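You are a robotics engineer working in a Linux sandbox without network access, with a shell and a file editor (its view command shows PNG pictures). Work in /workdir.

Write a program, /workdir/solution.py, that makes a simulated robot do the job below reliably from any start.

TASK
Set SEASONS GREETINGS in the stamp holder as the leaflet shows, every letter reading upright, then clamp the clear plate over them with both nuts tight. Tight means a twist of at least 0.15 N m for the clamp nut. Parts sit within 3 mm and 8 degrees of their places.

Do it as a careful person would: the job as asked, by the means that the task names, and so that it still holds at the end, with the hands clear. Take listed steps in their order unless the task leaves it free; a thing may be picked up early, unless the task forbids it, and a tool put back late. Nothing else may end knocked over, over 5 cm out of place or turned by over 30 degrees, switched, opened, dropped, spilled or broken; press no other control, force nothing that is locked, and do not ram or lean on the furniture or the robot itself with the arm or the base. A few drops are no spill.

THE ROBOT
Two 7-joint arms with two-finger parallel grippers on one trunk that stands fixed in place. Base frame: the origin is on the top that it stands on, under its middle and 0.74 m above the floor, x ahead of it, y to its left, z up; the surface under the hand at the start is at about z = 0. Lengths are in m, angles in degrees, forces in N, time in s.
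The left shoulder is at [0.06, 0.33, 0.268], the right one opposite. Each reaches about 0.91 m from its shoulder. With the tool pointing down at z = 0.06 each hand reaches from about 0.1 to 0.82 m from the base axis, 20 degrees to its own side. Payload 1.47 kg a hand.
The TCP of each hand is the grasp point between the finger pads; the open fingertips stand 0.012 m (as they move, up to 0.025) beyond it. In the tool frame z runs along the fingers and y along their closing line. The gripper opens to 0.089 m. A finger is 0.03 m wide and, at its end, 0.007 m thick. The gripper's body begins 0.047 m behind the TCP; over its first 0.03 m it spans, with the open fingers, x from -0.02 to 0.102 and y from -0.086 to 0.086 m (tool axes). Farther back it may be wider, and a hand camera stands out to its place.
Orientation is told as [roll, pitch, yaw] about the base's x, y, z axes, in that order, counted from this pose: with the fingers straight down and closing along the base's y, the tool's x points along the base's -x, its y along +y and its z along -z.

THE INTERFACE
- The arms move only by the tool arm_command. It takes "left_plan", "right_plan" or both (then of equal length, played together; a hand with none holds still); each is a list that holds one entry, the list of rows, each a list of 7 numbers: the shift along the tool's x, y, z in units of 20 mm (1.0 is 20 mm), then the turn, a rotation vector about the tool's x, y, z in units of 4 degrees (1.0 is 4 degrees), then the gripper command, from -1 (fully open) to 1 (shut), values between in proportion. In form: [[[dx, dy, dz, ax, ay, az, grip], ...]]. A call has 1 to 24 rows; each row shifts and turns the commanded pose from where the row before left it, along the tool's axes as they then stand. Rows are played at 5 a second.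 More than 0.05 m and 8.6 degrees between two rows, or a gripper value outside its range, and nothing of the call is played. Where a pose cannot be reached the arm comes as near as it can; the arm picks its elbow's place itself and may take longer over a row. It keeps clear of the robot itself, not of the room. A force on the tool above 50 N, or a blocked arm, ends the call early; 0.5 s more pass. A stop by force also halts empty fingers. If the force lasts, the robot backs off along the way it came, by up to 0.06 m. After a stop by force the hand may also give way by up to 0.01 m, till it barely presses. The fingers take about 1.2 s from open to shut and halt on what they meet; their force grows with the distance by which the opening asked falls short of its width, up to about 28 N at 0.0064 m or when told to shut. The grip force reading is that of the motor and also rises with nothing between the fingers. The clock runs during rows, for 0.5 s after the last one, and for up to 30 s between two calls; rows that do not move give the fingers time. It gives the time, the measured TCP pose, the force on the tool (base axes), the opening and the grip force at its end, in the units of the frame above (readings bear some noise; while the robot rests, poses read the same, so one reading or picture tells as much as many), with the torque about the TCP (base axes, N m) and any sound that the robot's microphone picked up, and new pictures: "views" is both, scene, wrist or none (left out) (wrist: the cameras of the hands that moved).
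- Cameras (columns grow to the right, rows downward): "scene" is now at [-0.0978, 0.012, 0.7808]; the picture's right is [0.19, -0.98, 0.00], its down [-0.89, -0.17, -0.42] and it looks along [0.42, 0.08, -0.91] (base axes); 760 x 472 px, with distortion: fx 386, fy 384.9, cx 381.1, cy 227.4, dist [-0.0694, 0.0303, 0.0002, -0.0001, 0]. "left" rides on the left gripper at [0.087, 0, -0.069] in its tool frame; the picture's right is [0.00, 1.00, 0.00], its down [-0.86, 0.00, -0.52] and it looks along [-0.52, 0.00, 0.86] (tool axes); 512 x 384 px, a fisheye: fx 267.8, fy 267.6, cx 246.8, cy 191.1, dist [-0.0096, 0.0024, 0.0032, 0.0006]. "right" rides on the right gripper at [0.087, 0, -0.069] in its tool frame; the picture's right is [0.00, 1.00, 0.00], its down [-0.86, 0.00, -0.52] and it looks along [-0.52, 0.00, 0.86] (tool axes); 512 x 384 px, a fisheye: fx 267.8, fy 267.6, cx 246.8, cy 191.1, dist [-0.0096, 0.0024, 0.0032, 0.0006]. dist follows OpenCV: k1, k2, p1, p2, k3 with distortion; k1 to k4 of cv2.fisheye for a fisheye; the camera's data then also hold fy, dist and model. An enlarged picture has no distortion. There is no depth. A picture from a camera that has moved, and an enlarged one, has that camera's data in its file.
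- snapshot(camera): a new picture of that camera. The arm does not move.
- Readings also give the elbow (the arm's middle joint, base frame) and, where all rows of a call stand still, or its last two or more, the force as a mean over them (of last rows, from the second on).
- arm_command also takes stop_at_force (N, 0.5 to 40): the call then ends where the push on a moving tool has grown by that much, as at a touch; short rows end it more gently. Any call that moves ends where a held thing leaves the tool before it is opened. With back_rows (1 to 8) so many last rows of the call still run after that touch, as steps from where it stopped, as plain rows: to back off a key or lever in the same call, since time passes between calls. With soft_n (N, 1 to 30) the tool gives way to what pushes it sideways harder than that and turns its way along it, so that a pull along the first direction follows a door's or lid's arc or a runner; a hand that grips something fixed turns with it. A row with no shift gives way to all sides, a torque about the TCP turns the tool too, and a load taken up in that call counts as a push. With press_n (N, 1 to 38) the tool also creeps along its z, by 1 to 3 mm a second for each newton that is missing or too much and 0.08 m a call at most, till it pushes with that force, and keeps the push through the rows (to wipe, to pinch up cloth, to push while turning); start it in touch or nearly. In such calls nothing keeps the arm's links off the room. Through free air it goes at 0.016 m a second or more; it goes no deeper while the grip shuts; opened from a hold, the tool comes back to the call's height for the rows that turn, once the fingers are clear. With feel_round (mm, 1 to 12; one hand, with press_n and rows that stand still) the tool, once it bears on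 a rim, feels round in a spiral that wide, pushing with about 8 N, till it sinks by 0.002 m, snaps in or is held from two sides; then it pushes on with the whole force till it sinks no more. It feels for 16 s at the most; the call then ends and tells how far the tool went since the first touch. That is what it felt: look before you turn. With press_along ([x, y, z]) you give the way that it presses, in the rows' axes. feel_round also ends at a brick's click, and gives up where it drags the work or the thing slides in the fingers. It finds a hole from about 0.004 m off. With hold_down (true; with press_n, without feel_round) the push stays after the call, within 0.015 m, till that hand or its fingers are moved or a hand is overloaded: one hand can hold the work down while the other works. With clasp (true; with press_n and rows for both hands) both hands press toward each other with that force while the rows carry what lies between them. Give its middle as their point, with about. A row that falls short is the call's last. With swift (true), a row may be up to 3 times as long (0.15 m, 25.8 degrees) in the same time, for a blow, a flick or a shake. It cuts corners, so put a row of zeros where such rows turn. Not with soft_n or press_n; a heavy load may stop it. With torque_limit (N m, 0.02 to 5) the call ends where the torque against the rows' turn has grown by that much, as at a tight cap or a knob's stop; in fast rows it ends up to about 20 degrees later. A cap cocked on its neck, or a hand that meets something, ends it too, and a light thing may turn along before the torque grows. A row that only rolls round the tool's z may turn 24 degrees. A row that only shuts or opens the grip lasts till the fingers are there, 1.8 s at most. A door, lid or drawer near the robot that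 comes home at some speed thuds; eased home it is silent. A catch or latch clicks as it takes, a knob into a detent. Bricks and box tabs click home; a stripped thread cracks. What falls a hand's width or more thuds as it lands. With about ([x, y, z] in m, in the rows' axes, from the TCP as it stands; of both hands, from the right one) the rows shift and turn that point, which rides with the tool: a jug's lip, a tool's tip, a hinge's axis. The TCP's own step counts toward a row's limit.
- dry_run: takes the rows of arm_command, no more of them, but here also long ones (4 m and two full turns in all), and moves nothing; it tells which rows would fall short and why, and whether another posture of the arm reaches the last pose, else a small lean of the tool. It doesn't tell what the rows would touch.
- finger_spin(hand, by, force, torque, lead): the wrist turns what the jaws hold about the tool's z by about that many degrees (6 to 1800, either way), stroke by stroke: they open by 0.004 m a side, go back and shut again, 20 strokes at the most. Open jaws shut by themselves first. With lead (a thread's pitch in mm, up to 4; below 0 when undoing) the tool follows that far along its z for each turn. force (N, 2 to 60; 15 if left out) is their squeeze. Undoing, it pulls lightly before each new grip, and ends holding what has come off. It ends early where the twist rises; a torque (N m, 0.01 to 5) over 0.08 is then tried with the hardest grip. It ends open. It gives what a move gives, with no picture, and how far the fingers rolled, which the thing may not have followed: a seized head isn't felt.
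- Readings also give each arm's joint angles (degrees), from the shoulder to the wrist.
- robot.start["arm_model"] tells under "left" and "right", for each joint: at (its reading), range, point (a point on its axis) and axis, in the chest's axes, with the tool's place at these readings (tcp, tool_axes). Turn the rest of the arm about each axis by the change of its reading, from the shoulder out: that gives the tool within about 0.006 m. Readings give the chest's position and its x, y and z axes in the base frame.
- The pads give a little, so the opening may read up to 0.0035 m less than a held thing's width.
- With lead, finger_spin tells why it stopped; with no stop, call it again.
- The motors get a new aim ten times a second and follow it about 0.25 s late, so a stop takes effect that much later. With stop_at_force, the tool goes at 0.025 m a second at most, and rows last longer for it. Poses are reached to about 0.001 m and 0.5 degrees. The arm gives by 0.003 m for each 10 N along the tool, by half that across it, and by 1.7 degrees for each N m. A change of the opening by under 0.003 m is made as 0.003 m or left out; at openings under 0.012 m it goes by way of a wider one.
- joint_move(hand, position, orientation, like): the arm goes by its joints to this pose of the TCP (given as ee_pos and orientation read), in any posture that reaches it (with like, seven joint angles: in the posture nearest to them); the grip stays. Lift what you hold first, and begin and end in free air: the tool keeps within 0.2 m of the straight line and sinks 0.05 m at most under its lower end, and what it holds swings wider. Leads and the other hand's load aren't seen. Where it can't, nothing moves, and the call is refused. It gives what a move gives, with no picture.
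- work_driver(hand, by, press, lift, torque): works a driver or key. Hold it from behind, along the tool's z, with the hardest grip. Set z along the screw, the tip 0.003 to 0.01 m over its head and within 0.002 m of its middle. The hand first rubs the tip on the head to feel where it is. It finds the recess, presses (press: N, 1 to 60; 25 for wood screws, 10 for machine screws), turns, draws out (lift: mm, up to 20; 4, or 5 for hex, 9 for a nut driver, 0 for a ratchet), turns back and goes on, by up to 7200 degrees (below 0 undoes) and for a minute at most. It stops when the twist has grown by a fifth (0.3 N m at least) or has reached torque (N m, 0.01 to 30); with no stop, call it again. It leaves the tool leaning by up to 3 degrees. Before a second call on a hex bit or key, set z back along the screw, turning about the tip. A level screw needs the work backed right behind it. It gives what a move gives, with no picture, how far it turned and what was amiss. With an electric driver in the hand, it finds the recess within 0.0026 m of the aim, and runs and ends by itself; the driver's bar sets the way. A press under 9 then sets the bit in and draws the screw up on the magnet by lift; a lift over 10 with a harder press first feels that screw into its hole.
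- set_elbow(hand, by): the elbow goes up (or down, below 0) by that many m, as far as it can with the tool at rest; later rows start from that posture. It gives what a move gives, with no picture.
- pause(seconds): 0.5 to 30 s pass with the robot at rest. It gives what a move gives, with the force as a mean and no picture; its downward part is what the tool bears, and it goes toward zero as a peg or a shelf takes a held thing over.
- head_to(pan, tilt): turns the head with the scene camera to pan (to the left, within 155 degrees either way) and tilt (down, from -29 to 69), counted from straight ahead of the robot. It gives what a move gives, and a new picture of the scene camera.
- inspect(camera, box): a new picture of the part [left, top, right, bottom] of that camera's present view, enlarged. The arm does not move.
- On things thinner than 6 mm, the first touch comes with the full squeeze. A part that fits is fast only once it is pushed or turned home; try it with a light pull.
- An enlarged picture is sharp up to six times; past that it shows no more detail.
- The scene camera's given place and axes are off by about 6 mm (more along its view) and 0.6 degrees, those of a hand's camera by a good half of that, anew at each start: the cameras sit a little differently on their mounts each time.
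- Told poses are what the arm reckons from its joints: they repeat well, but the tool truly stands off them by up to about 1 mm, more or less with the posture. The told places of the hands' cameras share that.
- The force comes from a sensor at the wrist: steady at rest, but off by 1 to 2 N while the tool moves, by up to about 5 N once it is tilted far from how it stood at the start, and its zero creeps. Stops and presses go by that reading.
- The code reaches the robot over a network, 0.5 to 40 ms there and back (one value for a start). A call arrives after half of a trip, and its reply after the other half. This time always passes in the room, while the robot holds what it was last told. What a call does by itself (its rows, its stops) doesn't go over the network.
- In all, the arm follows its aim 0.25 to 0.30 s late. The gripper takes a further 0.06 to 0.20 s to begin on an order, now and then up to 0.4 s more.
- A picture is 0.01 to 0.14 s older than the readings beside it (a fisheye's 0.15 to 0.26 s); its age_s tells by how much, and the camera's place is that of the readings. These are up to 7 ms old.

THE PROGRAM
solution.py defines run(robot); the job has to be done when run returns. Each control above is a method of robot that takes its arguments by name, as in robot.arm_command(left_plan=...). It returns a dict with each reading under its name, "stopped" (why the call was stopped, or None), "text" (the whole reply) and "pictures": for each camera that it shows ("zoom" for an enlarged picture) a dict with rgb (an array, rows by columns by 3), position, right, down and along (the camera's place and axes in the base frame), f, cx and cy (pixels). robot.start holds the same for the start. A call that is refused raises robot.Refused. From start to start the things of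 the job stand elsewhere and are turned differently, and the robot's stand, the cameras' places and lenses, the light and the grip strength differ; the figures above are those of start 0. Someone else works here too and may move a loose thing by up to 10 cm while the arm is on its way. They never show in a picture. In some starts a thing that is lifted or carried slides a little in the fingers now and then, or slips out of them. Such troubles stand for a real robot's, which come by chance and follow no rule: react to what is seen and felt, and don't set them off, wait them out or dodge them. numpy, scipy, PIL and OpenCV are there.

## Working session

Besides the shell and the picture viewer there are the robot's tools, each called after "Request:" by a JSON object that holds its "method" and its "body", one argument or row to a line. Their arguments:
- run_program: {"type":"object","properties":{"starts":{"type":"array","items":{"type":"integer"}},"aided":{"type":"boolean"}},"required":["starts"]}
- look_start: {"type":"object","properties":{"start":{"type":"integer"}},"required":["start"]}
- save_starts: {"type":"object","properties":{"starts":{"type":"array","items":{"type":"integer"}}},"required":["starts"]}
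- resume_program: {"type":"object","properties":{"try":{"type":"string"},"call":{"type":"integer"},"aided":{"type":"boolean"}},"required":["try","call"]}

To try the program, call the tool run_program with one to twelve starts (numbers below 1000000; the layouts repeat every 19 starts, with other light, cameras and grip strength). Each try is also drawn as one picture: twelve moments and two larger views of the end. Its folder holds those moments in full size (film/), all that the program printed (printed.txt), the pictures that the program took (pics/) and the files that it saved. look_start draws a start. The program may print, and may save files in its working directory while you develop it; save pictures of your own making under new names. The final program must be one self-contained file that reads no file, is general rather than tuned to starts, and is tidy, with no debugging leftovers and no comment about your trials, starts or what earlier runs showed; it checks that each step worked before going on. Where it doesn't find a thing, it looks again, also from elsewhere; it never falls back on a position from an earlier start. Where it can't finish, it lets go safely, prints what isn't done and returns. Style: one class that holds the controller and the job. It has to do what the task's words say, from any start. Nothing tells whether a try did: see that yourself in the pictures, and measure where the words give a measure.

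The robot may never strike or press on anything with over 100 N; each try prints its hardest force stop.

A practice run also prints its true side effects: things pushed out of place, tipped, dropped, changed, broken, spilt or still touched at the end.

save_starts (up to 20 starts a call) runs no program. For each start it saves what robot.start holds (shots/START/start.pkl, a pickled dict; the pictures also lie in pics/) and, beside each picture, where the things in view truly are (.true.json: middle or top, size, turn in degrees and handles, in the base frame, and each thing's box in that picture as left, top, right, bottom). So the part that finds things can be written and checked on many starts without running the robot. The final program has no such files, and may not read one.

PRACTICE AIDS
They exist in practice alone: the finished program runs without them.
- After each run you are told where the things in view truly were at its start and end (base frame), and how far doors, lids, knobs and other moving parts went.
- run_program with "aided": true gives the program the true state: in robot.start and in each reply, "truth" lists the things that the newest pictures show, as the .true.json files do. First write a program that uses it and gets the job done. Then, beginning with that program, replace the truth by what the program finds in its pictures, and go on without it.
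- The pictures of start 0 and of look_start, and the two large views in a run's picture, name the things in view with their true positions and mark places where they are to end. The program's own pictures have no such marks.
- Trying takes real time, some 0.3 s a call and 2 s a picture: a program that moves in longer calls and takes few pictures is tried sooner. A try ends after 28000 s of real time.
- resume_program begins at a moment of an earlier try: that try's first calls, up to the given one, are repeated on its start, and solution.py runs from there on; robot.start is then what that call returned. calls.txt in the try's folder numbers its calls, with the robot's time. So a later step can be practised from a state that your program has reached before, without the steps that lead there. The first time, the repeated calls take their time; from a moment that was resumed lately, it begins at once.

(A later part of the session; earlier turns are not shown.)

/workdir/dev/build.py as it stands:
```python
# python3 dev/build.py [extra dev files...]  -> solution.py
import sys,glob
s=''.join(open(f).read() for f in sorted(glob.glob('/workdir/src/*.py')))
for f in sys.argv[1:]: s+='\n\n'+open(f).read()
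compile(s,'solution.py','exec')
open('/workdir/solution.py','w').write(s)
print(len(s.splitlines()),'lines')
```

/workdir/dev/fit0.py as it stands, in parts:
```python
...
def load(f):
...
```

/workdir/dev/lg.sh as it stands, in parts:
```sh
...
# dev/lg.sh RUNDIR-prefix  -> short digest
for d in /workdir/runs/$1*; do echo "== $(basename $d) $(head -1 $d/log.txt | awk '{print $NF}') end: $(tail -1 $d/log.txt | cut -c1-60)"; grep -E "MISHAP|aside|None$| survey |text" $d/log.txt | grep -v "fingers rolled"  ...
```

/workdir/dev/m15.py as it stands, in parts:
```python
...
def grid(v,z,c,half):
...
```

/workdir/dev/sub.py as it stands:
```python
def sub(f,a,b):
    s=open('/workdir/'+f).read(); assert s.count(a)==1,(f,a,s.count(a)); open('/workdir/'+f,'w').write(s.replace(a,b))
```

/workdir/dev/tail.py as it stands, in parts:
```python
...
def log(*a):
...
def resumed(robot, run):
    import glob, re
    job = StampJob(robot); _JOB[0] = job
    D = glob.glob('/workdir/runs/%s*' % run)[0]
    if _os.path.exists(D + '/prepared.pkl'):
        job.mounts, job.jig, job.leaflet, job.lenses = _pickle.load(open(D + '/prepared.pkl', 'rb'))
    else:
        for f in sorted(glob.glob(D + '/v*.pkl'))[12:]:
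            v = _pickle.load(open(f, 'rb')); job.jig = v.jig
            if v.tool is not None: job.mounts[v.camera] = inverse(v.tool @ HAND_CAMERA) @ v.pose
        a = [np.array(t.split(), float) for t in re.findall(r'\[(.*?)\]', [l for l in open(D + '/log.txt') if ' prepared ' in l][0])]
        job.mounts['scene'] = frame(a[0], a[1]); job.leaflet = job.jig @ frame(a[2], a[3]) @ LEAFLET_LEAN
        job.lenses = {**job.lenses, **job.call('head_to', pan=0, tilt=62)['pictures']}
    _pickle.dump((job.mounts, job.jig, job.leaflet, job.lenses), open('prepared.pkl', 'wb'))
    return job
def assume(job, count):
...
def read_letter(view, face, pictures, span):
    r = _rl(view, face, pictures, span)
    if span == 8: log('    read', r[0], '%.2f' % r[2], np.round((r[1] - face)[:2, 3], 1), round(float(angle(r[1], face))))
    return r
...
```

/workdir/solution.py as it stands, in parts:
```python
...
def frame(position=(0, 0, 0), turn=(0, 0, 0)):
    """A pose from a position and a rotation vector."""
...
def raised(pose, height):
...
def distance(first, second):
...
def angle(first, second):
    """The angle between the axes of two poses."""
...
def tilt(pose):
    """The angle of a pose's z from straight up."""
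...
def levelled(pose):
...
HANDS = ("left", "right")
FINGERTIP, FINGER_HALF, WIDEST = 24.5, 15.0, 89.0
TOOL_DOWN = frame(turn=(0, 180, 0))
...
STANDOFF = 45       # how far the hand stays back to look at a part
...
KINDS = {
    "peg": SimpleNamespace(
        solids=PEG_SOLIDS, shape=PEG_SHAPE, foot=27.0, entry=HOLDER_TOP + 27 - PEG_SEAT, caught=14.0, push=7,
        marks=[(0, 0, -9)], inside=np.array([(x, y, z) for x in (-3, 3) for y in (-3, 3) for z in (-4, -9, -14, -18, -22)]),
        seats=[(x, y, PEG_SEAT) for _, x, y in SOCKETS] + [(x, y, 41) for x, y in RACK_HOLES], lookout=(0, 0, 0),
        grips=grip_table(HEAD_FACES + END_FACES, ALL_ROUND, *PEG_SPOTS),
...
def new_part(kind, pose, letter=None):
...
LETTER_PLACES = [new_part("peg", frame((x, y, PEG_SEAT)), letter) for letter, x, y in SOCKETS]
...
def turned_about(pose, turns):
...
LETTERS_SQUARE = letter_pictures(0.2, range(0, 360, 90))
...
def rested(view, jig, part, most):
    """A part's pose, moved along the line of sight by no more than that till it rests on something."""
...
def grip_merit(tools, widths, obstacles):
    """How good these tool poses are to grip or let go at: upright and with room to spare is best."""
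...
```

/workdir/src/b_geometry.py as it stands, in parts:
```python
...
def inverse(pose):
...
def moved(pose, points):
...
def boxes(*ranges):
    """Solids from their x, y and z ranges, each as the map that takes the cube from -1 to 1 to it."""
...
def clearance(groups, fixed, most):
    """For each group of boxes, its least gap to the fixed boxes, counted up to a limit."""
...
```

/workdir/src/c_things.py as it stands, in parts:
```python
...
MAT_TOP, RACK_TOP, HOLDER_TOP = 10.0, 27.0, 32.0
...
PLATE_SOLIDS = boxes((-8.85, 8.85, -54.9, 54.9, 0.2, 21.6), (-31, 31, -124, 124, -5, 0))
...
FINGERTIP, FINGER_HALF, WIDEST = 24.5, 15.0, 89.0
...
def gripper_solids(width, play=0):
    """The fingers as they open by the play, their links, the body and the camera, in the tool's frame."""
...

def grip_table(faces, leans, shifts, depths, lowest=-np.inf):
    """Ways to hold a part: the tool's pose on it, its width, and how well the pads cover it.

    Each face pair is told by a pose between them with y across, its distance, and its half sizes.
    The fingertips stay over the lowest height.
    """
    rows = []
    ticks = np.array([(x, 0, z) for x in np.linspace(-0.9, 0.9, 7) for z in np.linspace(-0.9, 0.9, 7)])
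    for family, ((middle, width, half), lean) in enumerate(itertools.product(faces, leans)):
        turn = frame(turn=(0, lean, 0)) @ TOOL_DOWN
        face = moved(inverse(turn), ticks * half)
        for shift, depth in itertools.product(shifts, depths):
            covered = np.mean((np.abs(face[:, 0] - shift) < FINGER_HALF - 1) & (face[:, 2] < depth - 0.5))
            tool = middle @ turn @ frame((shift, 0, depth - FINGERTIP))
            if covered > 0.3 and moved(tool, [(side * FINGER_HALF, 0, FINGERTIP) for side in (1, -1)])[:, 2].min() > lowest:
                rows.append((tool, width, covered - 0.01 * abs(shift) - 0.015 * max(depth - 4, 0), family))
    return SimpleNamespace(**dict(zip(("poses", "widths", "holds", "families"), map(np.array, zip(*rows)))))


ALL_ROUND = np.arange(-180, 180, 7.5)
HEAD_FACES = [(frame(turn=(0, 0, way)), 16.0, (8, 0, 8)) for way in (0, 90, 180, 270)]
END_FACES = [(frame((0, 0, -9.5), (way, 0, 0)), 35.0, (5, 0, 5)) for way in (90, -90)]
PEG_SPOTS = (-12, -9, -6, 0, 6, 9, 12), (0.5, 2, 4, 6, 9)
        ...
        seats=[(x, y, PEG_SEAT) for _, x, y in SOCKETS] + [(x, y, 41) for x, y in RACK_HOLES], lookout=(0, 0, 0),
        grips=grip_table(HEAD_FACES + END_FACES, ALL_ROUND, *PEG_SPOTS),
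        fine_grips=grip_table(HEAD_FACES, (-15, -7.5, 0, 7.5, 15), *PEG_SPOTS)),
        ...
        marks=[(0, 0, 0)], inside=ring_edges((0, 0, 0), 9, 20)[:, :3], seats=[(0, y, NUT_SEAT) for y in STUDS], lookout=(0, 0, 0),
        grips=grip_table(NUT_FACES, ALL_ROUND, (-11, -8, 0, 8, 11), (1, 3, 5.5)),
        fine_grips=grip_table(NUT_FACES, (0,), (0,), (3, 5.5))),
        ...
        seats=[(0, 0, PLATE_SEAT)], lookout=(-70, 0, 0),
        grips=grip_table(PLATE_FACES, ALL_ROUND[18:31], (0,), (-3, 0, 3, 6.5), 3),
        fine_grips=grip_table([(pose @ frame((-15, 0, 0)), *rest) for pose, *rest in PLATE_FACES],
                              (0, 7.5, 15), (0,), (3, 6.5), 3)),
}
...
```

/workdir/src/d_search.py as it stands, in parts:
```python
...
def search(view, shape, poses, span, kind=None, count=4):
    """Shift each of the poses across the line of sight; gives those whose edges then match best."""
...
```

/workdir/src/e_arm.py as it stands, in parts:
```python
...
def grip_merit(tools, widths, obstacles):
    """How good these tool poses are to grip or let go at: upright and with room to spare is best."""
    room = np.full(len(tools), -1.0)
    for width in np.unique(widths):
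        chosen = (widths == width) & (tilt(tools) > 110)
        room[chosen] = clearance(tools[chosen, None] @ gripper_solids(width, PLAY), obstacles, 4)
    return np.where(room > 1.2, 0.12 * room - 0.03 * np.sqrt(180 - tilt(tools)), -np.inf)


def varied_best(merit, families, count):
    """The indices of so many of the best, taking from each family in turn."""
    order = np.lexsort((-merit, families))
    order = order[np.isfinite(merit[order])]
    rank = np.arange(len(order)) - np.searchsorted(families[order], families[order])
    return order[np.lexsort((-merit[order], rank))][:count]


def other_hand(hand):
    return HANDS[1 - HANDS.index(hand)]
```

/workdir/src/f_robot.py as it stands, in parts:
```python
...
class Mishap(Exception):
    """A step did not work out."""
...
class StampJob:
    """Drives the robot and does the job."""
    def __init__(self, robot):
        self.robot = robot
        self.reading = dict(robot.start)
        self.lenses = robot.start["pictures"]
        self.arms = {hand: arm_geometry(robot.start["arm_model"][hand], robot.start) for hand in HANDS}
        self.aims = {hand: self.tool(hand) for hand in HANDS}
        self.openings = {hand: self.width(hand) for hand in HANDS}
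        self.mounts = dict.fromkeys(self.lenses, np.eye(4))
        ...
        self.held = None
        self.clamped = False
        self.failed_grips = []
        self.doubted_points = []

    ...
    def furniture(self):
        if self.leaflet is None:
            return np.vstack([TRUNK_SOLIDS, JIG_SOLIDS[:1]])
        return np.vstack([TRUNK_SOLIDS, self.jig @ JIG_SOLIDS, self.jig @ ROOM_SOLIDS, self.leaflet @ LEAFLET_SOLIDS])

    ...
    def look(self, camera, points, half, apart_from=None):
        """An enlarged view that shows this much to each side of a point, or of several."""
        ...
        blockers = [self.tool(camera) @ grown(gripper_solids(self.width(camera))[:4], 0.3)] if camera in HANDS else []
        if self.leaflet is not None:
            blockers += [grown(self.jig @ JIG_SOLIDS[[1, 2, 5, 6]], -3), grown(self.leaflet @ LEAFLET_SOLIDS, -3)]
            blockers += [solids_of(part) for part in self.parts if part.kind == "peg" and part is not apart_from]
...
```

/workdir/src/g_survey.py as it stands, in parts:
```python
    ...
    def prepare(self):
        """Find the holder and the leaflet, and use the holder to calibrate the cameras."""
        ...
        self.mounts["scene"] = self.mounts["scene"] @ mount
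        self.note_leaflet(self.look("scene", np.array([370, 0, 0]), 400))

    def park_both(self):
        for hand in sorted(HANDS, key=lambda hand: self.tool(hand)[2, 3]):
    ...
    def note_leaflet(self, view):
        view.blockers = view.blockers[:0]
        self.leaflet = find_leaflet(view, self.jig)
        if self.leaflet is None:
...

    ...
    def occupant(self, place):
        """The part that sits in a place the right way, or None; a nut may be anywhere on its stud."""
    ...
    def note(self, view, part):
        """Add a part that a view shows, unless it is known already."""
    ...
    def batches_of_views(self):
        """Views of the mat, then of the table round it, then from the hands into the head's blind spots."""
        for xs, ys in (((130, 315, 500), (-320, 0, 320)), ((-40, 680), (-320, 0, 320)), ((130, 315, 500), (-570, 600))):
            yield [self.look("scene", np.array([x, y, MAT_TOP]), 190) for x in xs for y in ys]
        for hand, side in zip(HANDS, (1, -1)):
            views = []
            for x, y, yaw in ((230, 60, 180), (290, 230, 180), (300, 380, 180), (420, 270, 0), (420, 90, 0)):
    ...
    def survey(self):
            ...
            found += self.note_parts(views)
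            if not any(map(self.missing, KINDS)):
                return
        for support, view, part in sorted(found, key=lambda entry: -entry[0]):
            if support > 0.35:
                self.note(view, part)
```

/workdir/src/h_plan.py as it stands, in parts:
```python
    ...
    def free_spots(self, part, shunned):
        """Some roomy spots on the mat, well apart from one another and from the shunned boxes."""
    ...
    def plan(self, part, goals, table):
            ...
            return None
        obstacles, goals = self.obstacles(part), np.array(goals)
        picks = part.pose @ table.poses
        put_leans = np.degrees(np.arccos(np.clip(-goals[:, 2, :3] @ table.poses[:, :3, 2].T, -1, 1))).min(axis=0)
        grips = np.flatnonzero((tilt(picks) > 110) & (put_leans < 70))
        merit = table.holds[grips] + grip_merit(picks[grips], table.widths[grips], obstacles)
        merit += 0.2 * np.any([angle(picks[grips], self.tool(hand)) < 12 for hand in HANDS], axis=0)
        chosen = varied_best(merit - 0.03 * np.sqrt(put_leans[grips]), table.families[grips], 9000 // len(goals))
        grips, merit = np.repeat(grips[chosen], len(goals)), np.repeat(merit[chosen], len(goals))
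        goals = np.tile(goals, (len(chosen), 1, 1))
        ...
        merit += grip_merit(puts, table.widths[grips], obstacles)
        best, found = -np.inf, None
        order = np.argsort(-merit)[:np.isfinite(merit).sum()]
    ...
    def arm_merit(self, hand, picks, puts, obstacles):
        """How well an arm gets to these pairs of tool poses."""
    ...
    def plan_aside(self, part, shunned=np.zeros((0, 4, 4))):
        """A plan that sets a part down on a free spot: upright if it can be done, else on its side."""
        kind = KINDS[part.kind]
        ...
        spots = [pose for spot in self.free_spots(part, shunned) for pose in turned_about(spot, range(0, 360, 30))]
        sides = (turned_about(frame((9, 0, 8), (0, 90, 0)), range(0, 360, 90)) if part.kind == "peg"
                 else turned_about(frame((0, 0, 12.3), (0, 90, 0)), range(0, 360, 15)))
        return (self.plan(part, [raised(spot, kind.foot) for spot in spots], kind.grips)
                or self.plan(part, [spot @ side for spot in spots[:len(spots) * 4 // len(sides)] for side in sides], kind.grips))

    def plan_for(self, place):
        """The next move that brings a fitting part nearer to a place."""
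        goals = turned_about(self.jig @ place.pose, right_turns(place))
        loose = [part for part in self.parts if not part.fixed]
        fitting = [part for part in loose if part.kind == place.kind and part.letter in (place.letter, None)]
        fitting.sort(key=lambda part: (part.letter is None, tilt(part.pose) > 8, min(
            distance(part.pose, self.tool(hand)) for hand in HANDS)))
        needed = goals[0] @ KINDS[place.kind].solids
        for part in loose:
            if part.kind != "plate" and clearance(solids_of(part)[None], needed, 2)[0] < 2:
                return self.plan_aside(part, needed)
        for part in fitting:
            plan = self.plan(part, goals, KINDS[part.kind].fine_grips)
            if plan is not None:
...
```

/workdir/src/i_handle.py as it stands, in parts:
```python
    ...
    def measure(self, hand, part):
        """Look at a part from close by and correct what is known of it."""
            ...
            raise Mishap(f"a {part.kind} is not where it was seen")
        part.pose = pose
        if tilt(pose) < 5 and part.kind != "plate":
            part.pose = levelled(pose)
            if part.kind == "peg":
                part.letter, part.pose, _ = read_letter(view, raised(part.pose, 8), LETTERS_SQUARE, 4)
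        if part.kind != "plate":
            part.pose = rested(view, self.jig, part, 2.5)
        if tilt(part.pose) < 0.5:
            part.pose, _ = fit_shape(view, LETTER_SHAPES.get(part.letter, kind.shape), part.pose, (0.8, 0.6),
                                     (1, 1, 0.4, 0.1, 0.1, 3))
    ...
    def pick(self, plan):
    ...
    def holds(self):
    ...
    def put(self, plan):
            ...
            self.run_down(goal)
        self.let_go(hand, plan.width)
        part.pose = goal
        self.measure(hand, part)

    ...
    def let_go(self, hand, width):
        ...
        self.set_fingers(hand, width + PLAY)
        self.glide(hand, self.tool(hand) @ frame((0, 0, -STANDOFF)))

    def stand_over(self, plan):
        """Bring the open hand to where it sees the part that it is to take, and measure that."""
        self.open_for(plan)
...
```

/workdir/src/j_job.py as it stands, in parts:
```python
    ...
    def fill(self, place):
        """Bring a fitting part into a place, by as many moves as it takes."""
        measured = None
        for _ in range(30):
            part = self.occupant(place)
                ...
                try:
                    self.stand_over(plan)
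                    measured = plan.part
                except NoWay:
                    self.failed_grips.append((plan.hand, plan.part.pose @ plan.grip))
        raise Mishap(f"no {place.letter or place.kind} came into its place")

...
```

```bash
cd /workdir; cat > /tmp/e4.py <<'EOF'
exec(open('dev/sub.py').read())
sub('src/f_robot.py','''        self.clamped = False
''','''        self.prepared = self.clamped = self.stalled = False
''')
sub('src/f_robot.py','''        if self.leaflet is not None:
            blockers +=''','''        if self.prepared:
            blockers +=''')
sub('src/g_survey.py','''        self.note_leaflet(self.look("scene", np.array([370, 0, 0]), 400))
''','''        self.note_leaflet(self.look("scene", np.array([370, 0, 0]), 400))
        self.prepared = True
''')
sub('src/g_survey.py','''        view.blockers = view.blockers[:0]
        self.leaflet = find''','''        self.leaflet = find''')
sub('src/j_job.py','''        if self.leaflet is None:
            self.prepare()''','''        if not self.prepared:
            self.prepare()''')
sub('src/g_survey.py','''        """Views of the mat, then of the table round it, then from the hands into the head's blind spots."""''',
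 '''        """Views of the mat, of the table round it and, if the job has stalled, into the head's blind spots."""''')
sub('src/g_survey.py','''        for hand, side in zip(HANDS, (1, -1)):
            views = []''','''        for hand, side in zip(HANDS, (1, -1)) if self.stalled else ():
            views = []''')
sub('src/g_survey.py','''            if not any(map(self.missing, KINDS)):
                return
        for support, view, part in sorted(found, key=lambda entry: -entry[0]):
            if support > 0.35:
                self.note(view, part)''','''            if not any(map(self.missing, KINDS)):
                break
        for support, view, part in sorted(found, key=lambda entry: -entry[0]):
            if support > (0.35 if self.stalled else 0.6):
                self.note(view, part)
        self.stalled = True''')
sub('src/i_handle.py','''        self.let_go(hand, plan.width)
        part.pose = goal
''','''        self.let_go(hand, plan.width)
        part.pose, self.stalled = goal, False
''')
sub('src/i_handle.py','''        part.pose = pose
        if tilt(pose) < 5 and part.kind != "plate":
            part.pose = levelled(pose)
            if part.kind == "peg":
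                part.letter, part.pose, _ = read_letter(view, raised(part.pose, 8), LETTERS_SQUARE, 4)
        if part.kind != "plate":
            part.pose = rested(view, self.jig, part, 2.5)
        if tilt(part.pose) < 0.5:
''','''        part.pose = levelled(pose) if tilt(pose) < 5 and part.kind != "plate" else pose
        if part.kind == "peg":
            letter, pose, score = read_letter(view, part.pose @ frame((0, 0, 8)), LETTERS_SQUARE, 4)
            if tilt(part.pose) > 8:
                part.letter = None
            elif score > 0.8:
                part.letter, part.pose = letter, pose
        if part.kind != "plate":
            part.pose = rested(view, self.jig, part, 2.5)
        if tilt(part.pose) < 0.5:
''')
s=open('src/h_plan.py').read()
a=s.index('        sides = (turned_about'); b=s.index('    def plan_for(self, place):')
s=s[:a]+'''        return (self.plan(part, [raised(spot, kind.foot) for spot in spots], kind.grips)
                or self.plan(part, self.lying_goals(part, spots), kind.grips))

    def lying_goals(self, part, spots):
        """Ways to lay a part on its side where a slanting hand can take it again to stand it up."""
        middle, width, rolls = ((9, 0, 8), 16.0, 90) if part.kind == "peg" else ((0, 0, 12.3), 24.5, 15)
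        slanting = turned_about(raised(frame(middle, (0, 45, 0)), 8) @ TOOL_DOWN @ frame((0, 0, -FINGERTIP)), (0, 180))
        tools = np.array([spot @ tool for spot in spots for tool in slanting]).reshape(-1, 4, 4)
        obstacles = self.obstacles(part)
        merit = grip_merit(tools, np.full(len(tools), width), obstacles)
        merit += np.max([self.arm_merit(hand, tools, tools, obstacles) for hand in HANDS], axis=0)
        merit = merit.reshape(-1, 2).max(axis=1)
        best = np.argsort(-merit)[:min(np.isfinite(merit).sum(), rolls // 2)]
        return [pose for index in best for pose in turned_about(spots[index] @ frame(middle, (0, 90, 0)), range(0, 360, rolls))]

'''+s[b:]
open('src/h_plan.py','w').write(s)
s=open('src/j_job.py').read()
a=s.index('        measured = None\n        for _ in range(30)'); b=s.index('        raise Mishap(f"no {place.letter or place.kind} came')
s=s[:a]+'''        measured = []
        for _ in range(24):
            part = self.occupant(place)
            if part is not None:
                part.fixed = True
                return
            plan = self.plan_for(place)
            if plan is None:
                raise Mishap(f"no {place.letter or place.kind} can be taken")
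            looks = sum(part is plan.part for part in measured)
            tool, lookout = self.tool(plan.hand), plan.part.pose @ plan.grip @ frame((0, 0, -STANDOFF))
            if not (looks and distance(tool, lookout) < 20 and angle(tool, lookout) < 20):
                try:
                    self.stand_over(plan)
                except NoWay:
                    self.failed_grips.append((plan.hand, plan.part.pose @ plan.grip))
                    continue
                if looks < 3:
                    self.measure(plan.hand, plan.part)
                    measured.append(plan.part)
                    continue
            measured.clear()
            self.pick(plan)
            self.put(plan)
'''+s[b:]
s=s.replace('''        self.stand_over(plan)
        if self.occupant(place) is None:
            raise Mishap("a nut''','''        self.stand_over(plan)
        self.measure(plan.hand, nut)
        if self.occupant(place) is None:
            raise Mishap("a nut''')
open('src/j_job.py','w').write(s)
sub('src/i_handle.py','''that it is to take, and measure that."""''','''that it is to take."""''')
sub('src/i_handle.py','''frame((0, 0, -STANDOFF)))
        self.measure(plan.hand, plan.part)
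''','''frame((0, 0, -STANDOFF)))
''')
sub('dev/tail.py','''    _pickle.dump((job.mounts, job.jig, job.leaflet, job.lenses), open('prepared.pkl', 'wb'))
    return job''','''    _pickle.dump((job.mounts, job.jig, job.leaflet, job.lenses), open('prepared.pkl', 'wb')); job.prepared = True
    return job''')
sub('dev/tail.py',"""    if span == 8: log('    read',""","""    if (span == 8 or pictures is LETTERS_SQUARE) and r[2] < 0.9 and tilt(face) < 8: log('    read',""")
EOF
python3 /tmp/e4.py; python3 dev/build.py; cat > /tmp/p1.py <<'EOF'
exec(open('/workdir/solution.py').read())
import pickle,time
np.set_printoptions(precision=1,suppress=True)
class R:
    start=pickle.load(open('/workdir/shots/18/start.pkl','rb'))
job=StampJob(R); job.mounts,job.jig,job.leaflet,job.lenses=pickle.load(open('/workdir/runs/029_start18/prepared.pkl','rb'))
rng=np.random.default_rng(0)
for p in LETTER_PLACES[:14]:
    job.parts.append(new_part('peg',job.jig@p.pose,p.letter)); job.parts[-1].fixed=True
job.parts+= [new_part('plate',frame((205,20,8),(0,0,10))),new_part('nut',frame((289,-197,18)))]
base=list(job.parts)
cases=[('peg',frame((489,23,18),(0,0,h))@frame(turn=(0,90,0))) for h in (0,60,135,180)]+[('peg',frame((535,-161,8),(0,0,-50))@frame(turn=(0,90,0))),('peg',frame((500,-243,18),(180,0,0))),('peg',frame((150,-150,8),(180,0,0))),('peg',frame((150,150,8),(90,0,0))),('nut',frame((150,-100,12.3),(90,0,0))),('nut',frame((150,-100,5),(180,0,0)))]
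for kind,pose in cases:
    part=new_part(kind,pose); job.parts=base+[part]; out=[]
    for k in range(4):
        t=time.time(); p=job.plan_aside(part)
        if p is None: out.append('NONE'); break
        out.append('%s %.0f/%.0f %s t%.0f %.1fs'%(p.hand[0],180-tilt(part.pose@p.grip),180-tilt(p.goal@p.grip),p.goal[:2,3].round(),tilt(p.goal),time.time()-t)); part.pose=p.goal
        if tilt(p.goal)<1: break
    print(kind,pose[:3,3],' -> '.join(out))
EOF
python3 /tmp/p1.py
```

```text
1610 lines
peg [489.  23.  18.] l 0/0 [ 284. -135.] t90 1.0s -> l 52/38 [ 285. -135.] t0 0.9s
peg [489.  23.  18.] l 22/68 [305.  25.] t0 0.3s
peg [489.  23.  18.] r 22/68 [285. -65.] t0 0.4s
peg [489.  23.  18.] l 22/68 [305.  25.] t0 0.5s
peg [ 535. -161.    8.] NONE
peg [ 500. -243.   18.] NONE
peg [ 150. -150.    8.] NONE
peg [150. 150.   8.] l 38/52 [ 275. -135.] t0 0.8s
nut [ 150.  -100.    12.3] l 0/0 [475. -55.] t90 1.4s -> r 0/0 [475. -55.] t90 2.3s -> r 0/0 [475. -55.] t90 2.3s -> r 0/0 [475. -55.] t90 2.3s
nut [ 150. -100.    5.] NONE
```

```bash
cd /workdir; cat > /tmp/p2.py <<'EOF'
exec(open('/tmp/p1.py').read().split('for kind,pose in cases')[0])
for kind,pose in (cases[6],cases[8],cases[9]):
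    part=new_part(kind,pose); job.parts=base+[part]; K=KINDS[kind]; table=K.grips
    spots=[p for s in job.free_spots(part,np.zeros((0,4,4))) for p in turned_about(s,range(0,360,30))]
    for name,goals in (('up',[raised(s,K.foot) for s in spots]),('side',job.lying_goals(part,spots))):
        goals=np.array(goals); obstacles=job.obstacles(part); picks=part.pose@table.poses
        put_leans=np.degrees(np.arccos(np.clip(-goals[:,2,:3]@table.poses[:,:3,2].T,-1,1))).min(axis=0)
        grips=np.flatnonzero((tilt(picks)>110)&(put_leans<70))
        if not len(grips): print(kind,name,'no grips'); continue
        merit=table.holds[grips]+grip_merit(picks[grips],table.widths[grips],obstacles)
        chosen=varied_best(merit-0.03*np.sqrt(put_leans[grips]),table.families[grips],9000//len(goals))
        ok=grips[np.isfinite(merit)]
        def nput(gs): return [int(np.isfinite(grip_merit(goals@table.poses[g],np.full(len(goals),table.widths[g]),obstacles)).sum()) for g in gs]
        print(kind,name,len(goals),'grips',len(grips),'finite',len(ok),'chosen',len(chosen),'with put',np.count_nonzero(nput(grips[chosen])),'of all',np.count_nonzero(nput(ok[::5]))*5)
EOF
python3 /tmp/p2.py
```

```text
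peg up no grips
peg side 168 grips 1960 finite 188 chosen 53 with put 0 of all 0
nut up 96 grips 1590 finite 21 chosen 21 with put 0 of all 0
nut side 168 grips 4530 finite 319 chosen 53 with put 53 of all 320
nut up no grips
nut side 168 grips 5040 finite 116 chosen 53 with put 0 of all 0
```

```bash
cd /workdir; cat > /tmp/e5.py <<'EOF'
exec(open('dev/sub.py').read())
s=open('src/c_things.py').read()
a=s.index('def grip_table('); b=s.index('ALL_ROUND = ')
s=s[:a]+'''def grip_table(faces, leans, shifts, depths, avoided=np.zeros((0, 4, 4))):
    """Ways to hold a part: the tool's pose on it, its width, and how well the pads cover it.

    Each face pair is told by a pose between them with y across, its distance, and its half sizes.
    The fingers keep out of the avoided boxes.
    """
    rows = []
    ticks = np.array([(x, 0, z) for x in np.linspace(-0.9, 0.9, 7) for z in np.linspace(-0.9, 0.9, 7)])
    spots = np.array(list(itertools.product(shifts, depths)), float)
    offsets = np.array([frame((shift, 0, depth - FINGERTIP)) for shift, depth in spots])
    for family, ((middle, width, half), lean) in enumerate(itertools.product(faces, leans)):
        turn = frame(turn=(0, lean, 0)) @ TOOL_DOWN
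        face, tools = moved(inverse(turn), ticks * half), middle @ turn @ offsets
        rooms = clearance(tools[:, None] @ gripper_solids(width), avoided, 1)
        for (shift, depth), tool, room in zip(spots, tools, rooms):
            covered = np.mean((np.abs(face[:, 0] - shift) < FINGER_HALF - 1) & (face[:, 2] < depth - 0.5))
            if covered > 0.3 and room > 0:
                rows.append((tool, width, covered - 0.01 * abs(shift) - 0.015 * max(depth - 4, 0), family))
    return SimpleNamespace(**dict(zip(("poses", "widths", "holds", "families"), map(np.array, zip(*rows)))))


'''+s[b:]
s=s.replace('''END_FACES = ''','''STEM_FACES = [(frame((0, 0, -20), (0, 0, way)), 11.0, (5.5, 0, 7)) for way in (0, 90, 180, 270)]
END_FACES = ''')
s=s.replace('grip_table(HEAD_FACES + END_FACES, ALL_ROUND, *PEG_SPOTS)','grip_table(HEAD_FACES + STEM_FACES + END_FACES, ALL_ROUND, *PEG_SPOTS,\n                         boxes((-7.7, 7.7, -7.7, 7.7, -9.5, 7.7)))')
s=s.replace('(-3, 0, 3, 6.5), 3),','(-3, 0, 3, 6.5), raised(PLATE_SOLIDS[1:], 2.7)),').replace('(0, 7.5, 15), (0,), (3, 6.5), 3)),','(0, 7.5, 15), (0,), (3, 6.5), raised(PLATE_SOLIDS[1:], 2.7))),')
s=s.replace('(-11, -8, 0, 8, 11), (1, 3, 5.5))','(-11, -8, -4, 0, 4, 8, 11), (1, 3, 5.5))')
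open('src/c_things.py','w').write(s)
s=open('src/h_plan.py').read()
a=s.index('        return (self.plan(part, [raised(spot, kind.foot)'); b=s.index('    def plan_for(self, place):')
s=s[:a]+'''        plan = self.plan(part, [raised(spot, kind.foot) for spot in spots], kind.grips)
        if plan is None and part.kind == "nut":
            slanting = [spot @ frame((0, 0, 11), (0, 30, 0)) for spot in spots[:len(spots) // 2]]
            plan = self.plan(part, [pose for goal in slanting for pose in turned_about(goal, range(0, 360, 15))], kind.grips)
        if plan is None and part.kind == "peg":
            plan = self.plan(part, self.lying_goals(part, spots), kind.grips)
        return plan

    def lying_goals(self, peg, spots):
        """Ways to lay a peg on its side where a slanting hand can take it again to stand it up."""
        slanting = turned_about(frame((9, 0, 16), (0, 45, 0)) @ TOOL_DOWN @ frame((0, 0, -FINGERTIP)), (0, 180))
        tools = np.array([spot @ tool for spot in spots for tool in slanting]).reshape(-1, 4, 4)
        obstacles = self.obstacles(peg)
        merit = grip_merit(tools, np.full(len(tools), 16.0), obstacles)
        merit += np.max([self.arm_merit(hand, tools, tools, obstacles) for hand in HANDS], axis=0)
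        merit = merit.reshape(-1, 2).max(axis=1)
        best = np.argsort(-merit)[:min(np.isfinite(merit).sum(), 40)]
        return [pose for index in best
                for pose in turned_about(spots[index] @ frame((9, 0, 8), (0, 90, 0)), range(0, 360, 90))]

'''+s[b:]
s=s.replace('''        """A plan that sets a part down on a free spot: upright if it can be done, else on its side."""''','''        """A plan that sets a part down on a free spot, upright if it can be done.

        Else a nut is let go at a slant from which it settles flat, and a peg is laid on its side.
        """''')
s=s.replace('''        plan = self.plan(part, [raised(spot, kind.foot) for spot in spots], kind.grips)
''','''        if not spots:
            return None
        plan = self.plan(part, [raised(spot, kind.foot) for spot in spots], kind.grips)
''')
open('src/h_plan.py','w').write(s)
EOF
python3 /tmp/e5.py; python3 dev/build.py; sed -i "s/if tilt(p.goal)<1: break/if tilt(p.goal)<31: break/; s/'%s %.0f\/%.0f %s t%.0f %.1fs'%(p.hand\[0\],/'%s w%.0f %.0f\/%.0f %s t%.0f %.1fs'%(p.hand[0],p.width,/" /tmp/p1.py; time python3 /tmp/p1.py
```

```text
1624 lines
peg [489.  23.  18.] l w11 0/0 [ 284. -135.] t90 1.2s -> l w16 52/38 [ 285. -135.] t0 1.1s
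peg [489.  23.  18.] l w16 22/68 [305.  25.] t0 0.6s
peg [489.  23.  18.] r w16 22/68 [285. -65.] t0 0.7s
peg [489.  23.  18.] l w16 22/68 [305.  25.] t0 0.7s
peg [ 535. -161.    8.] NONE
peg [ 500. -243.   18.] NONE
peg [ 150. -150.    8.] NONE
peg [150. 150.   8.] l w16 38/52 [ 275. -135.] t0 0.9s
nut [ 150.  -100.    12.3] NONE
nut [ 150. -100.    5.] NONE
real	0m10.541s
user	0m11.706s
sys	0m0.745s
```

```bash
cd /workdir; cat > /tmp/p2.py <<'EOF'
exec(open('/tmp/p1.py').read().split('for kind,pose in cases')[0])
for kind,pose in (cases[6],cases[8]):
    part=new_part(kind,pose); job.parts=base+[part]; K=KINDS[kind]; table=K.grips
    spots=[p for s in job.free_spots(part,np.zeros((0,4,4))) for p in turned_about(s,range(0,360,30))]
    goals=job.lying_goals(part,spots) if kind=='peg' else [pose for goal in [spot @ frame((0, 0, 11), (0, 30, 0)) for spot in spots[:48]] for pose in turned_about(goal, range(0, 360, 15))]
    goals=np.array(goals); obstacles=job.obstacles(part); picks=part.pose@table.poses
    put_leans=np.degrees(np.arccos(np.clip(-goals[:,2,:3]@table.poses[:,:3,2].T,-1,1))).min(axis=0)
    grips=np.flatnonzero((tilt(picks)>110)&(put_leans<70))
    merit=table.holds[grips]+grip_merit(picks[grips],table.widths[grips],obstacles)
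    chosen=varied_best(merit-0.03*np.sqrt(put_leans[grips]),table.families[grips],9000//len(goals))
    ok=grips[np.isfinite(merit)]
    def nput(gs): return np.array([int(np.isfinite(grip_merit(goals@table.poses[g],np.full(len(goals),table.widths[g]),obstacles)).sum()) for g in gs])
    n=nput(ok)
    print(kind,len(table.poses),len(goals),'grips',len(grips),'finite',len(ok),'chosen',len(chosen),'with put',np.count_nonzero(nput(grips[chosen])),'of all',np.count_nonzero(n), 'w11',(table.widths[ok]==11).sum())
    print([(int(round(180-tilt(picks[g]))),inverse(table.poses[g])[:3,3].round().tolist(),round(table.holds[g],2)) for g in ok[n>0][:6]])
EOF
python3 /tmp/p2.py
```

```text
peg 12380 160 grips 2984 finite 829 chosen 56 with put 0 of all 62 w11 641
[(45, [-2.0, 0.0, 38.0], np.float64(0.19)), (45, [-5.0, 0.0, 38.0], np.float64(0.34)), (68, [-24.0, 0.0, 32.0], np.float64(0.45)), (68, [-27.0, 0.0, 32.0], np.float64(0.34)), (68, [-30.0, 0.0, 32.0], np.float64(0.25)), (38, [3.0, 0.0, 40.0], np.float64(0.32))]
nut 24192 1152 grips 3738 finite 294 chosen 7 with put 0 of all 31 w11 0
[(17, [-4.0, 0.0, 24.0], np.float64(0.51)), (15, [-8.0, -0.0, 24.0], np.float64(0.49)), (15, [-8.0, -0.0, 22.0], np.float64(0.63)), (15, [-11.0, -0.0, 24.0], np.float64(0.3)), (15, [-11.0, -0.0, 22.0], np.float64(0.4)), (17, [-11.0, 0.0, 23.0], np.float64(0.36))]
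```

```bash
cd /workdir; cat > /tmp/e6.py <<'EOF'
exec(open('dev/sub.py').read())
s=open('src/h_plan.py').read()
a=s.index('        obstacles, goals = self.obstacles(part), np.array(goals)'); b=s.index('        best, found = -np.inf, None')
s=s[:a]+'''        obstacles, goals = self.obstacles(part), np.array(goals)
        picks = part.pose @ table.poses
        merit = table.holds + grip_merit(picks, table.widths, obstacles)
        merit += 0.2 * np.any([angle(picks, self.tool(hand)) < 12 for hand in HANDS], axis=0)
        grips, goals = promising_pairs(table, merit, goals)
        puts = goals @ table.poses[grips]
        merit = merit[grips] + grip_merit(puts, table.widths[grips], obstacles)
'''+s[b:]
open('src/h_plan.py','w').write(s)
s=open('src/e_arm.py').read()
a=s.index('def varied_best('); b=s.index('def other_hand(')
s=s[:a]+'''def promising_pairs(table, merit, goals, count=9000):
    """Pairs of a grip and a goal that would do on a bare mat: the best of each family of grips in turn."""
    _, firsts, attitudes = np.unique(goals[:, 2].round(2) + 0.0, axis=0, return_index=True, return_inverse=True)
    grips, tried = (grid.ravel() for grid in np.meshgrid(np.flatnonzero(np.isfinite(merit)), np.arange(len(firsts))))
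    merit = merit[grips] + grip_merit(goals[firsts[tried]] @ table.poses[grips], table.widths[grips],
                                      boxes((-999, 999, -999, 999, -50, MAT_TOP)))
    families = table.families[grips]
    order = np.lexsort((-merit, families))
    order = order[np.isfinite(merit[order])]
    rank = np.arange(len(order)) - np.searchsorted(families[order], families[order])
    order = order[np.lexsort((-merit[order], rank))][:count * len(firsts) // len(goals)]
    pairs, chosen = np.nonzero(tried[order, None] == attitudes.ravel())
    return grips[order[pairs]], goals[chosen]


'''+s[b:]
open('src/e_arm.py','w').write(s)
EOF
python3 /tmp/e6.py; python3 dev/build.py; time python3 /tmp/p1.py
```

```text
1627 lines
peg [489.  23.  18.] l w11 0/0 [ 284. -135.] t90 1.4s -> l w16 52/38 [ 285. -135.] t0 0.7s
peg [489.  23.  18.] l w16 22/68 [305.  25.] t0 0.3s
peg [489.  23.  18.] r w16 22/68 [285. -65.] t0 0.3s
peg [489.  23.  18.] l w16 22/68 [305.  25.] t0 0.4s
peg [ 535. -161.    8.] NONE
peg [ 500. -243.   18.] r w11 38/53 [314.  95.] t90 1.3s -> l w16 22/68 [305.  25.] t0 0.6s
peg [ 150. -150.    8.] l w11 38/53 [304. -65.] t90 1.2s -> l w16 22/68 [305.  25.] t0 0.6s
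peg [150. 150.   8.] l w16 38/52 [ 275. -135.] t0 0.7s
nut [ 150.  -100.    12.3] l w24 0/60 [255.  95.] t30 1.3s
nut [ 150. -100.    5.] NONE
real	0m12.058s
user	0m11.734s
sys	0m0.464s
```

```bash
cd /workdir; cat > /tmp/e7.py <<'EOF'
exec(open('dev/sub.py').read())
sub('src/e_arm.py','''    return np.where(room > 1.2, 0.12 * room - 0.03 * np.sqrt(180 - tilt(tools)), -np.inf)''','''    lean = 180 - tilt(tools)
    return np.where(room > 1.2, 0.12 * room - 0.03 * np.sqrt(lean) - 0.012 * np.maximum(lean - 45, 0), -np.inf)''')
EOF
python3 /tmp/e7.py; python3 dev/build.py; python3 /tmp/p1.py; cat > dev/lg.py <<'EOF'
# python3 dev/lg.py RUNPREFIX [maxlines] -> digest of executed set-asides, feel_rounds and mishaps
import sys,glob,re
for d in sorted(glob.glob('/workdir/runs/'+sys.argv[1]+'*')):
    L=open(d+'/log.txt').read().split('\n'); out=[]; plan=''; feel=0; slides=[]; tight=0
    for l in L:
        w=l.split()
        if len(w)<4: continue
        if w[3]=='plan': plan=l
        if w[3]=='held':
            m=re.findall(r'-?\d+\.?\d*',l.split('shift')[1]); s=sum(float(x)**2 for x in m[:3])**.5
            if s>2.5: slides.append('%s@%s'%(round(s,1),w[0]))
            if 'aside' in plan:
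                m=re.search(r"\('(.)\w+', (\S+), \[(.*?)\], 'tilt (.*?)'.*aside', \[(.*?)\], (\d+)",plan)
                out.append('%s aside %s %s [%s] %s -> [%s] t%s'%(w[0],plan.split()[4],m[1],m[3].replace('.0',''),m[4],m[5].replace('.0',''),m[6])); plan=''
        if w[3]=='MISHAP': out.append(' '.join([w[0],w[2]]+w[3:]))
        if w[3]=='read': out.append(' '.join([w[0],w[2]]+w[3:]))
        if w[3]=='text' and 'fingers rolled' not in l: feel+=1
        if w[3]=='stopped' and 'torque grew' in l: tight+=1
    print('==',d.split('/')[-1],'DONE' if any(' DONE' in l for l in L) else 'FAIL',' '.join(L[-2].split()[:3]),'texts',feel,'tight',tight,'slides',' '.join(slides[:6]))
    n=int(sys.argv[2]) if len(sys.argv)>2 else 10
    for o in out[:n]: print('  ',o[:130])
    if len(out)>n: print('   ... %d more'%(len(out)-n))
EOF
python3 dev/build.py dev/tail.py
```

```text
1628 lines
peg [489.  23.  18.] l w11 0/0 [ 284. -135.] t90 1.4s -> l w16 52/38 [ 285. -135.] t0 0.7s
peg [489.  23.  18.] l w16 22/68 [305.  25.] t0 0.3s
peg [489.  23.  18.] r w16 22/68 [285. -65.] t0 0.3s
peg [489.  23.  18.] l w16 22/68 [305.  25.] t0 0.3s
peg [ 535. -161.    8.] NONE
peg [ 500. -243.   18.] r w11 45/45 [314.  95.] t90 1.2s -> l w16 30/60 [305.  25.] t0 0.6s
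peg [ 150. -150.    8.] l w11 38/53 [304. -65.] t90 1.2s -> l w16 30/60 [305.  25.] t0 0.6s
peg [150. 150.   8.] l w16 38/52 [ 275. -135.] t0 0.7s
nut [ 150.  -100.    12.3] l w24 0/60 [255.  95.] t30 1.3s
nut [ 150. -100.    5.] NONE
1734 lines
```

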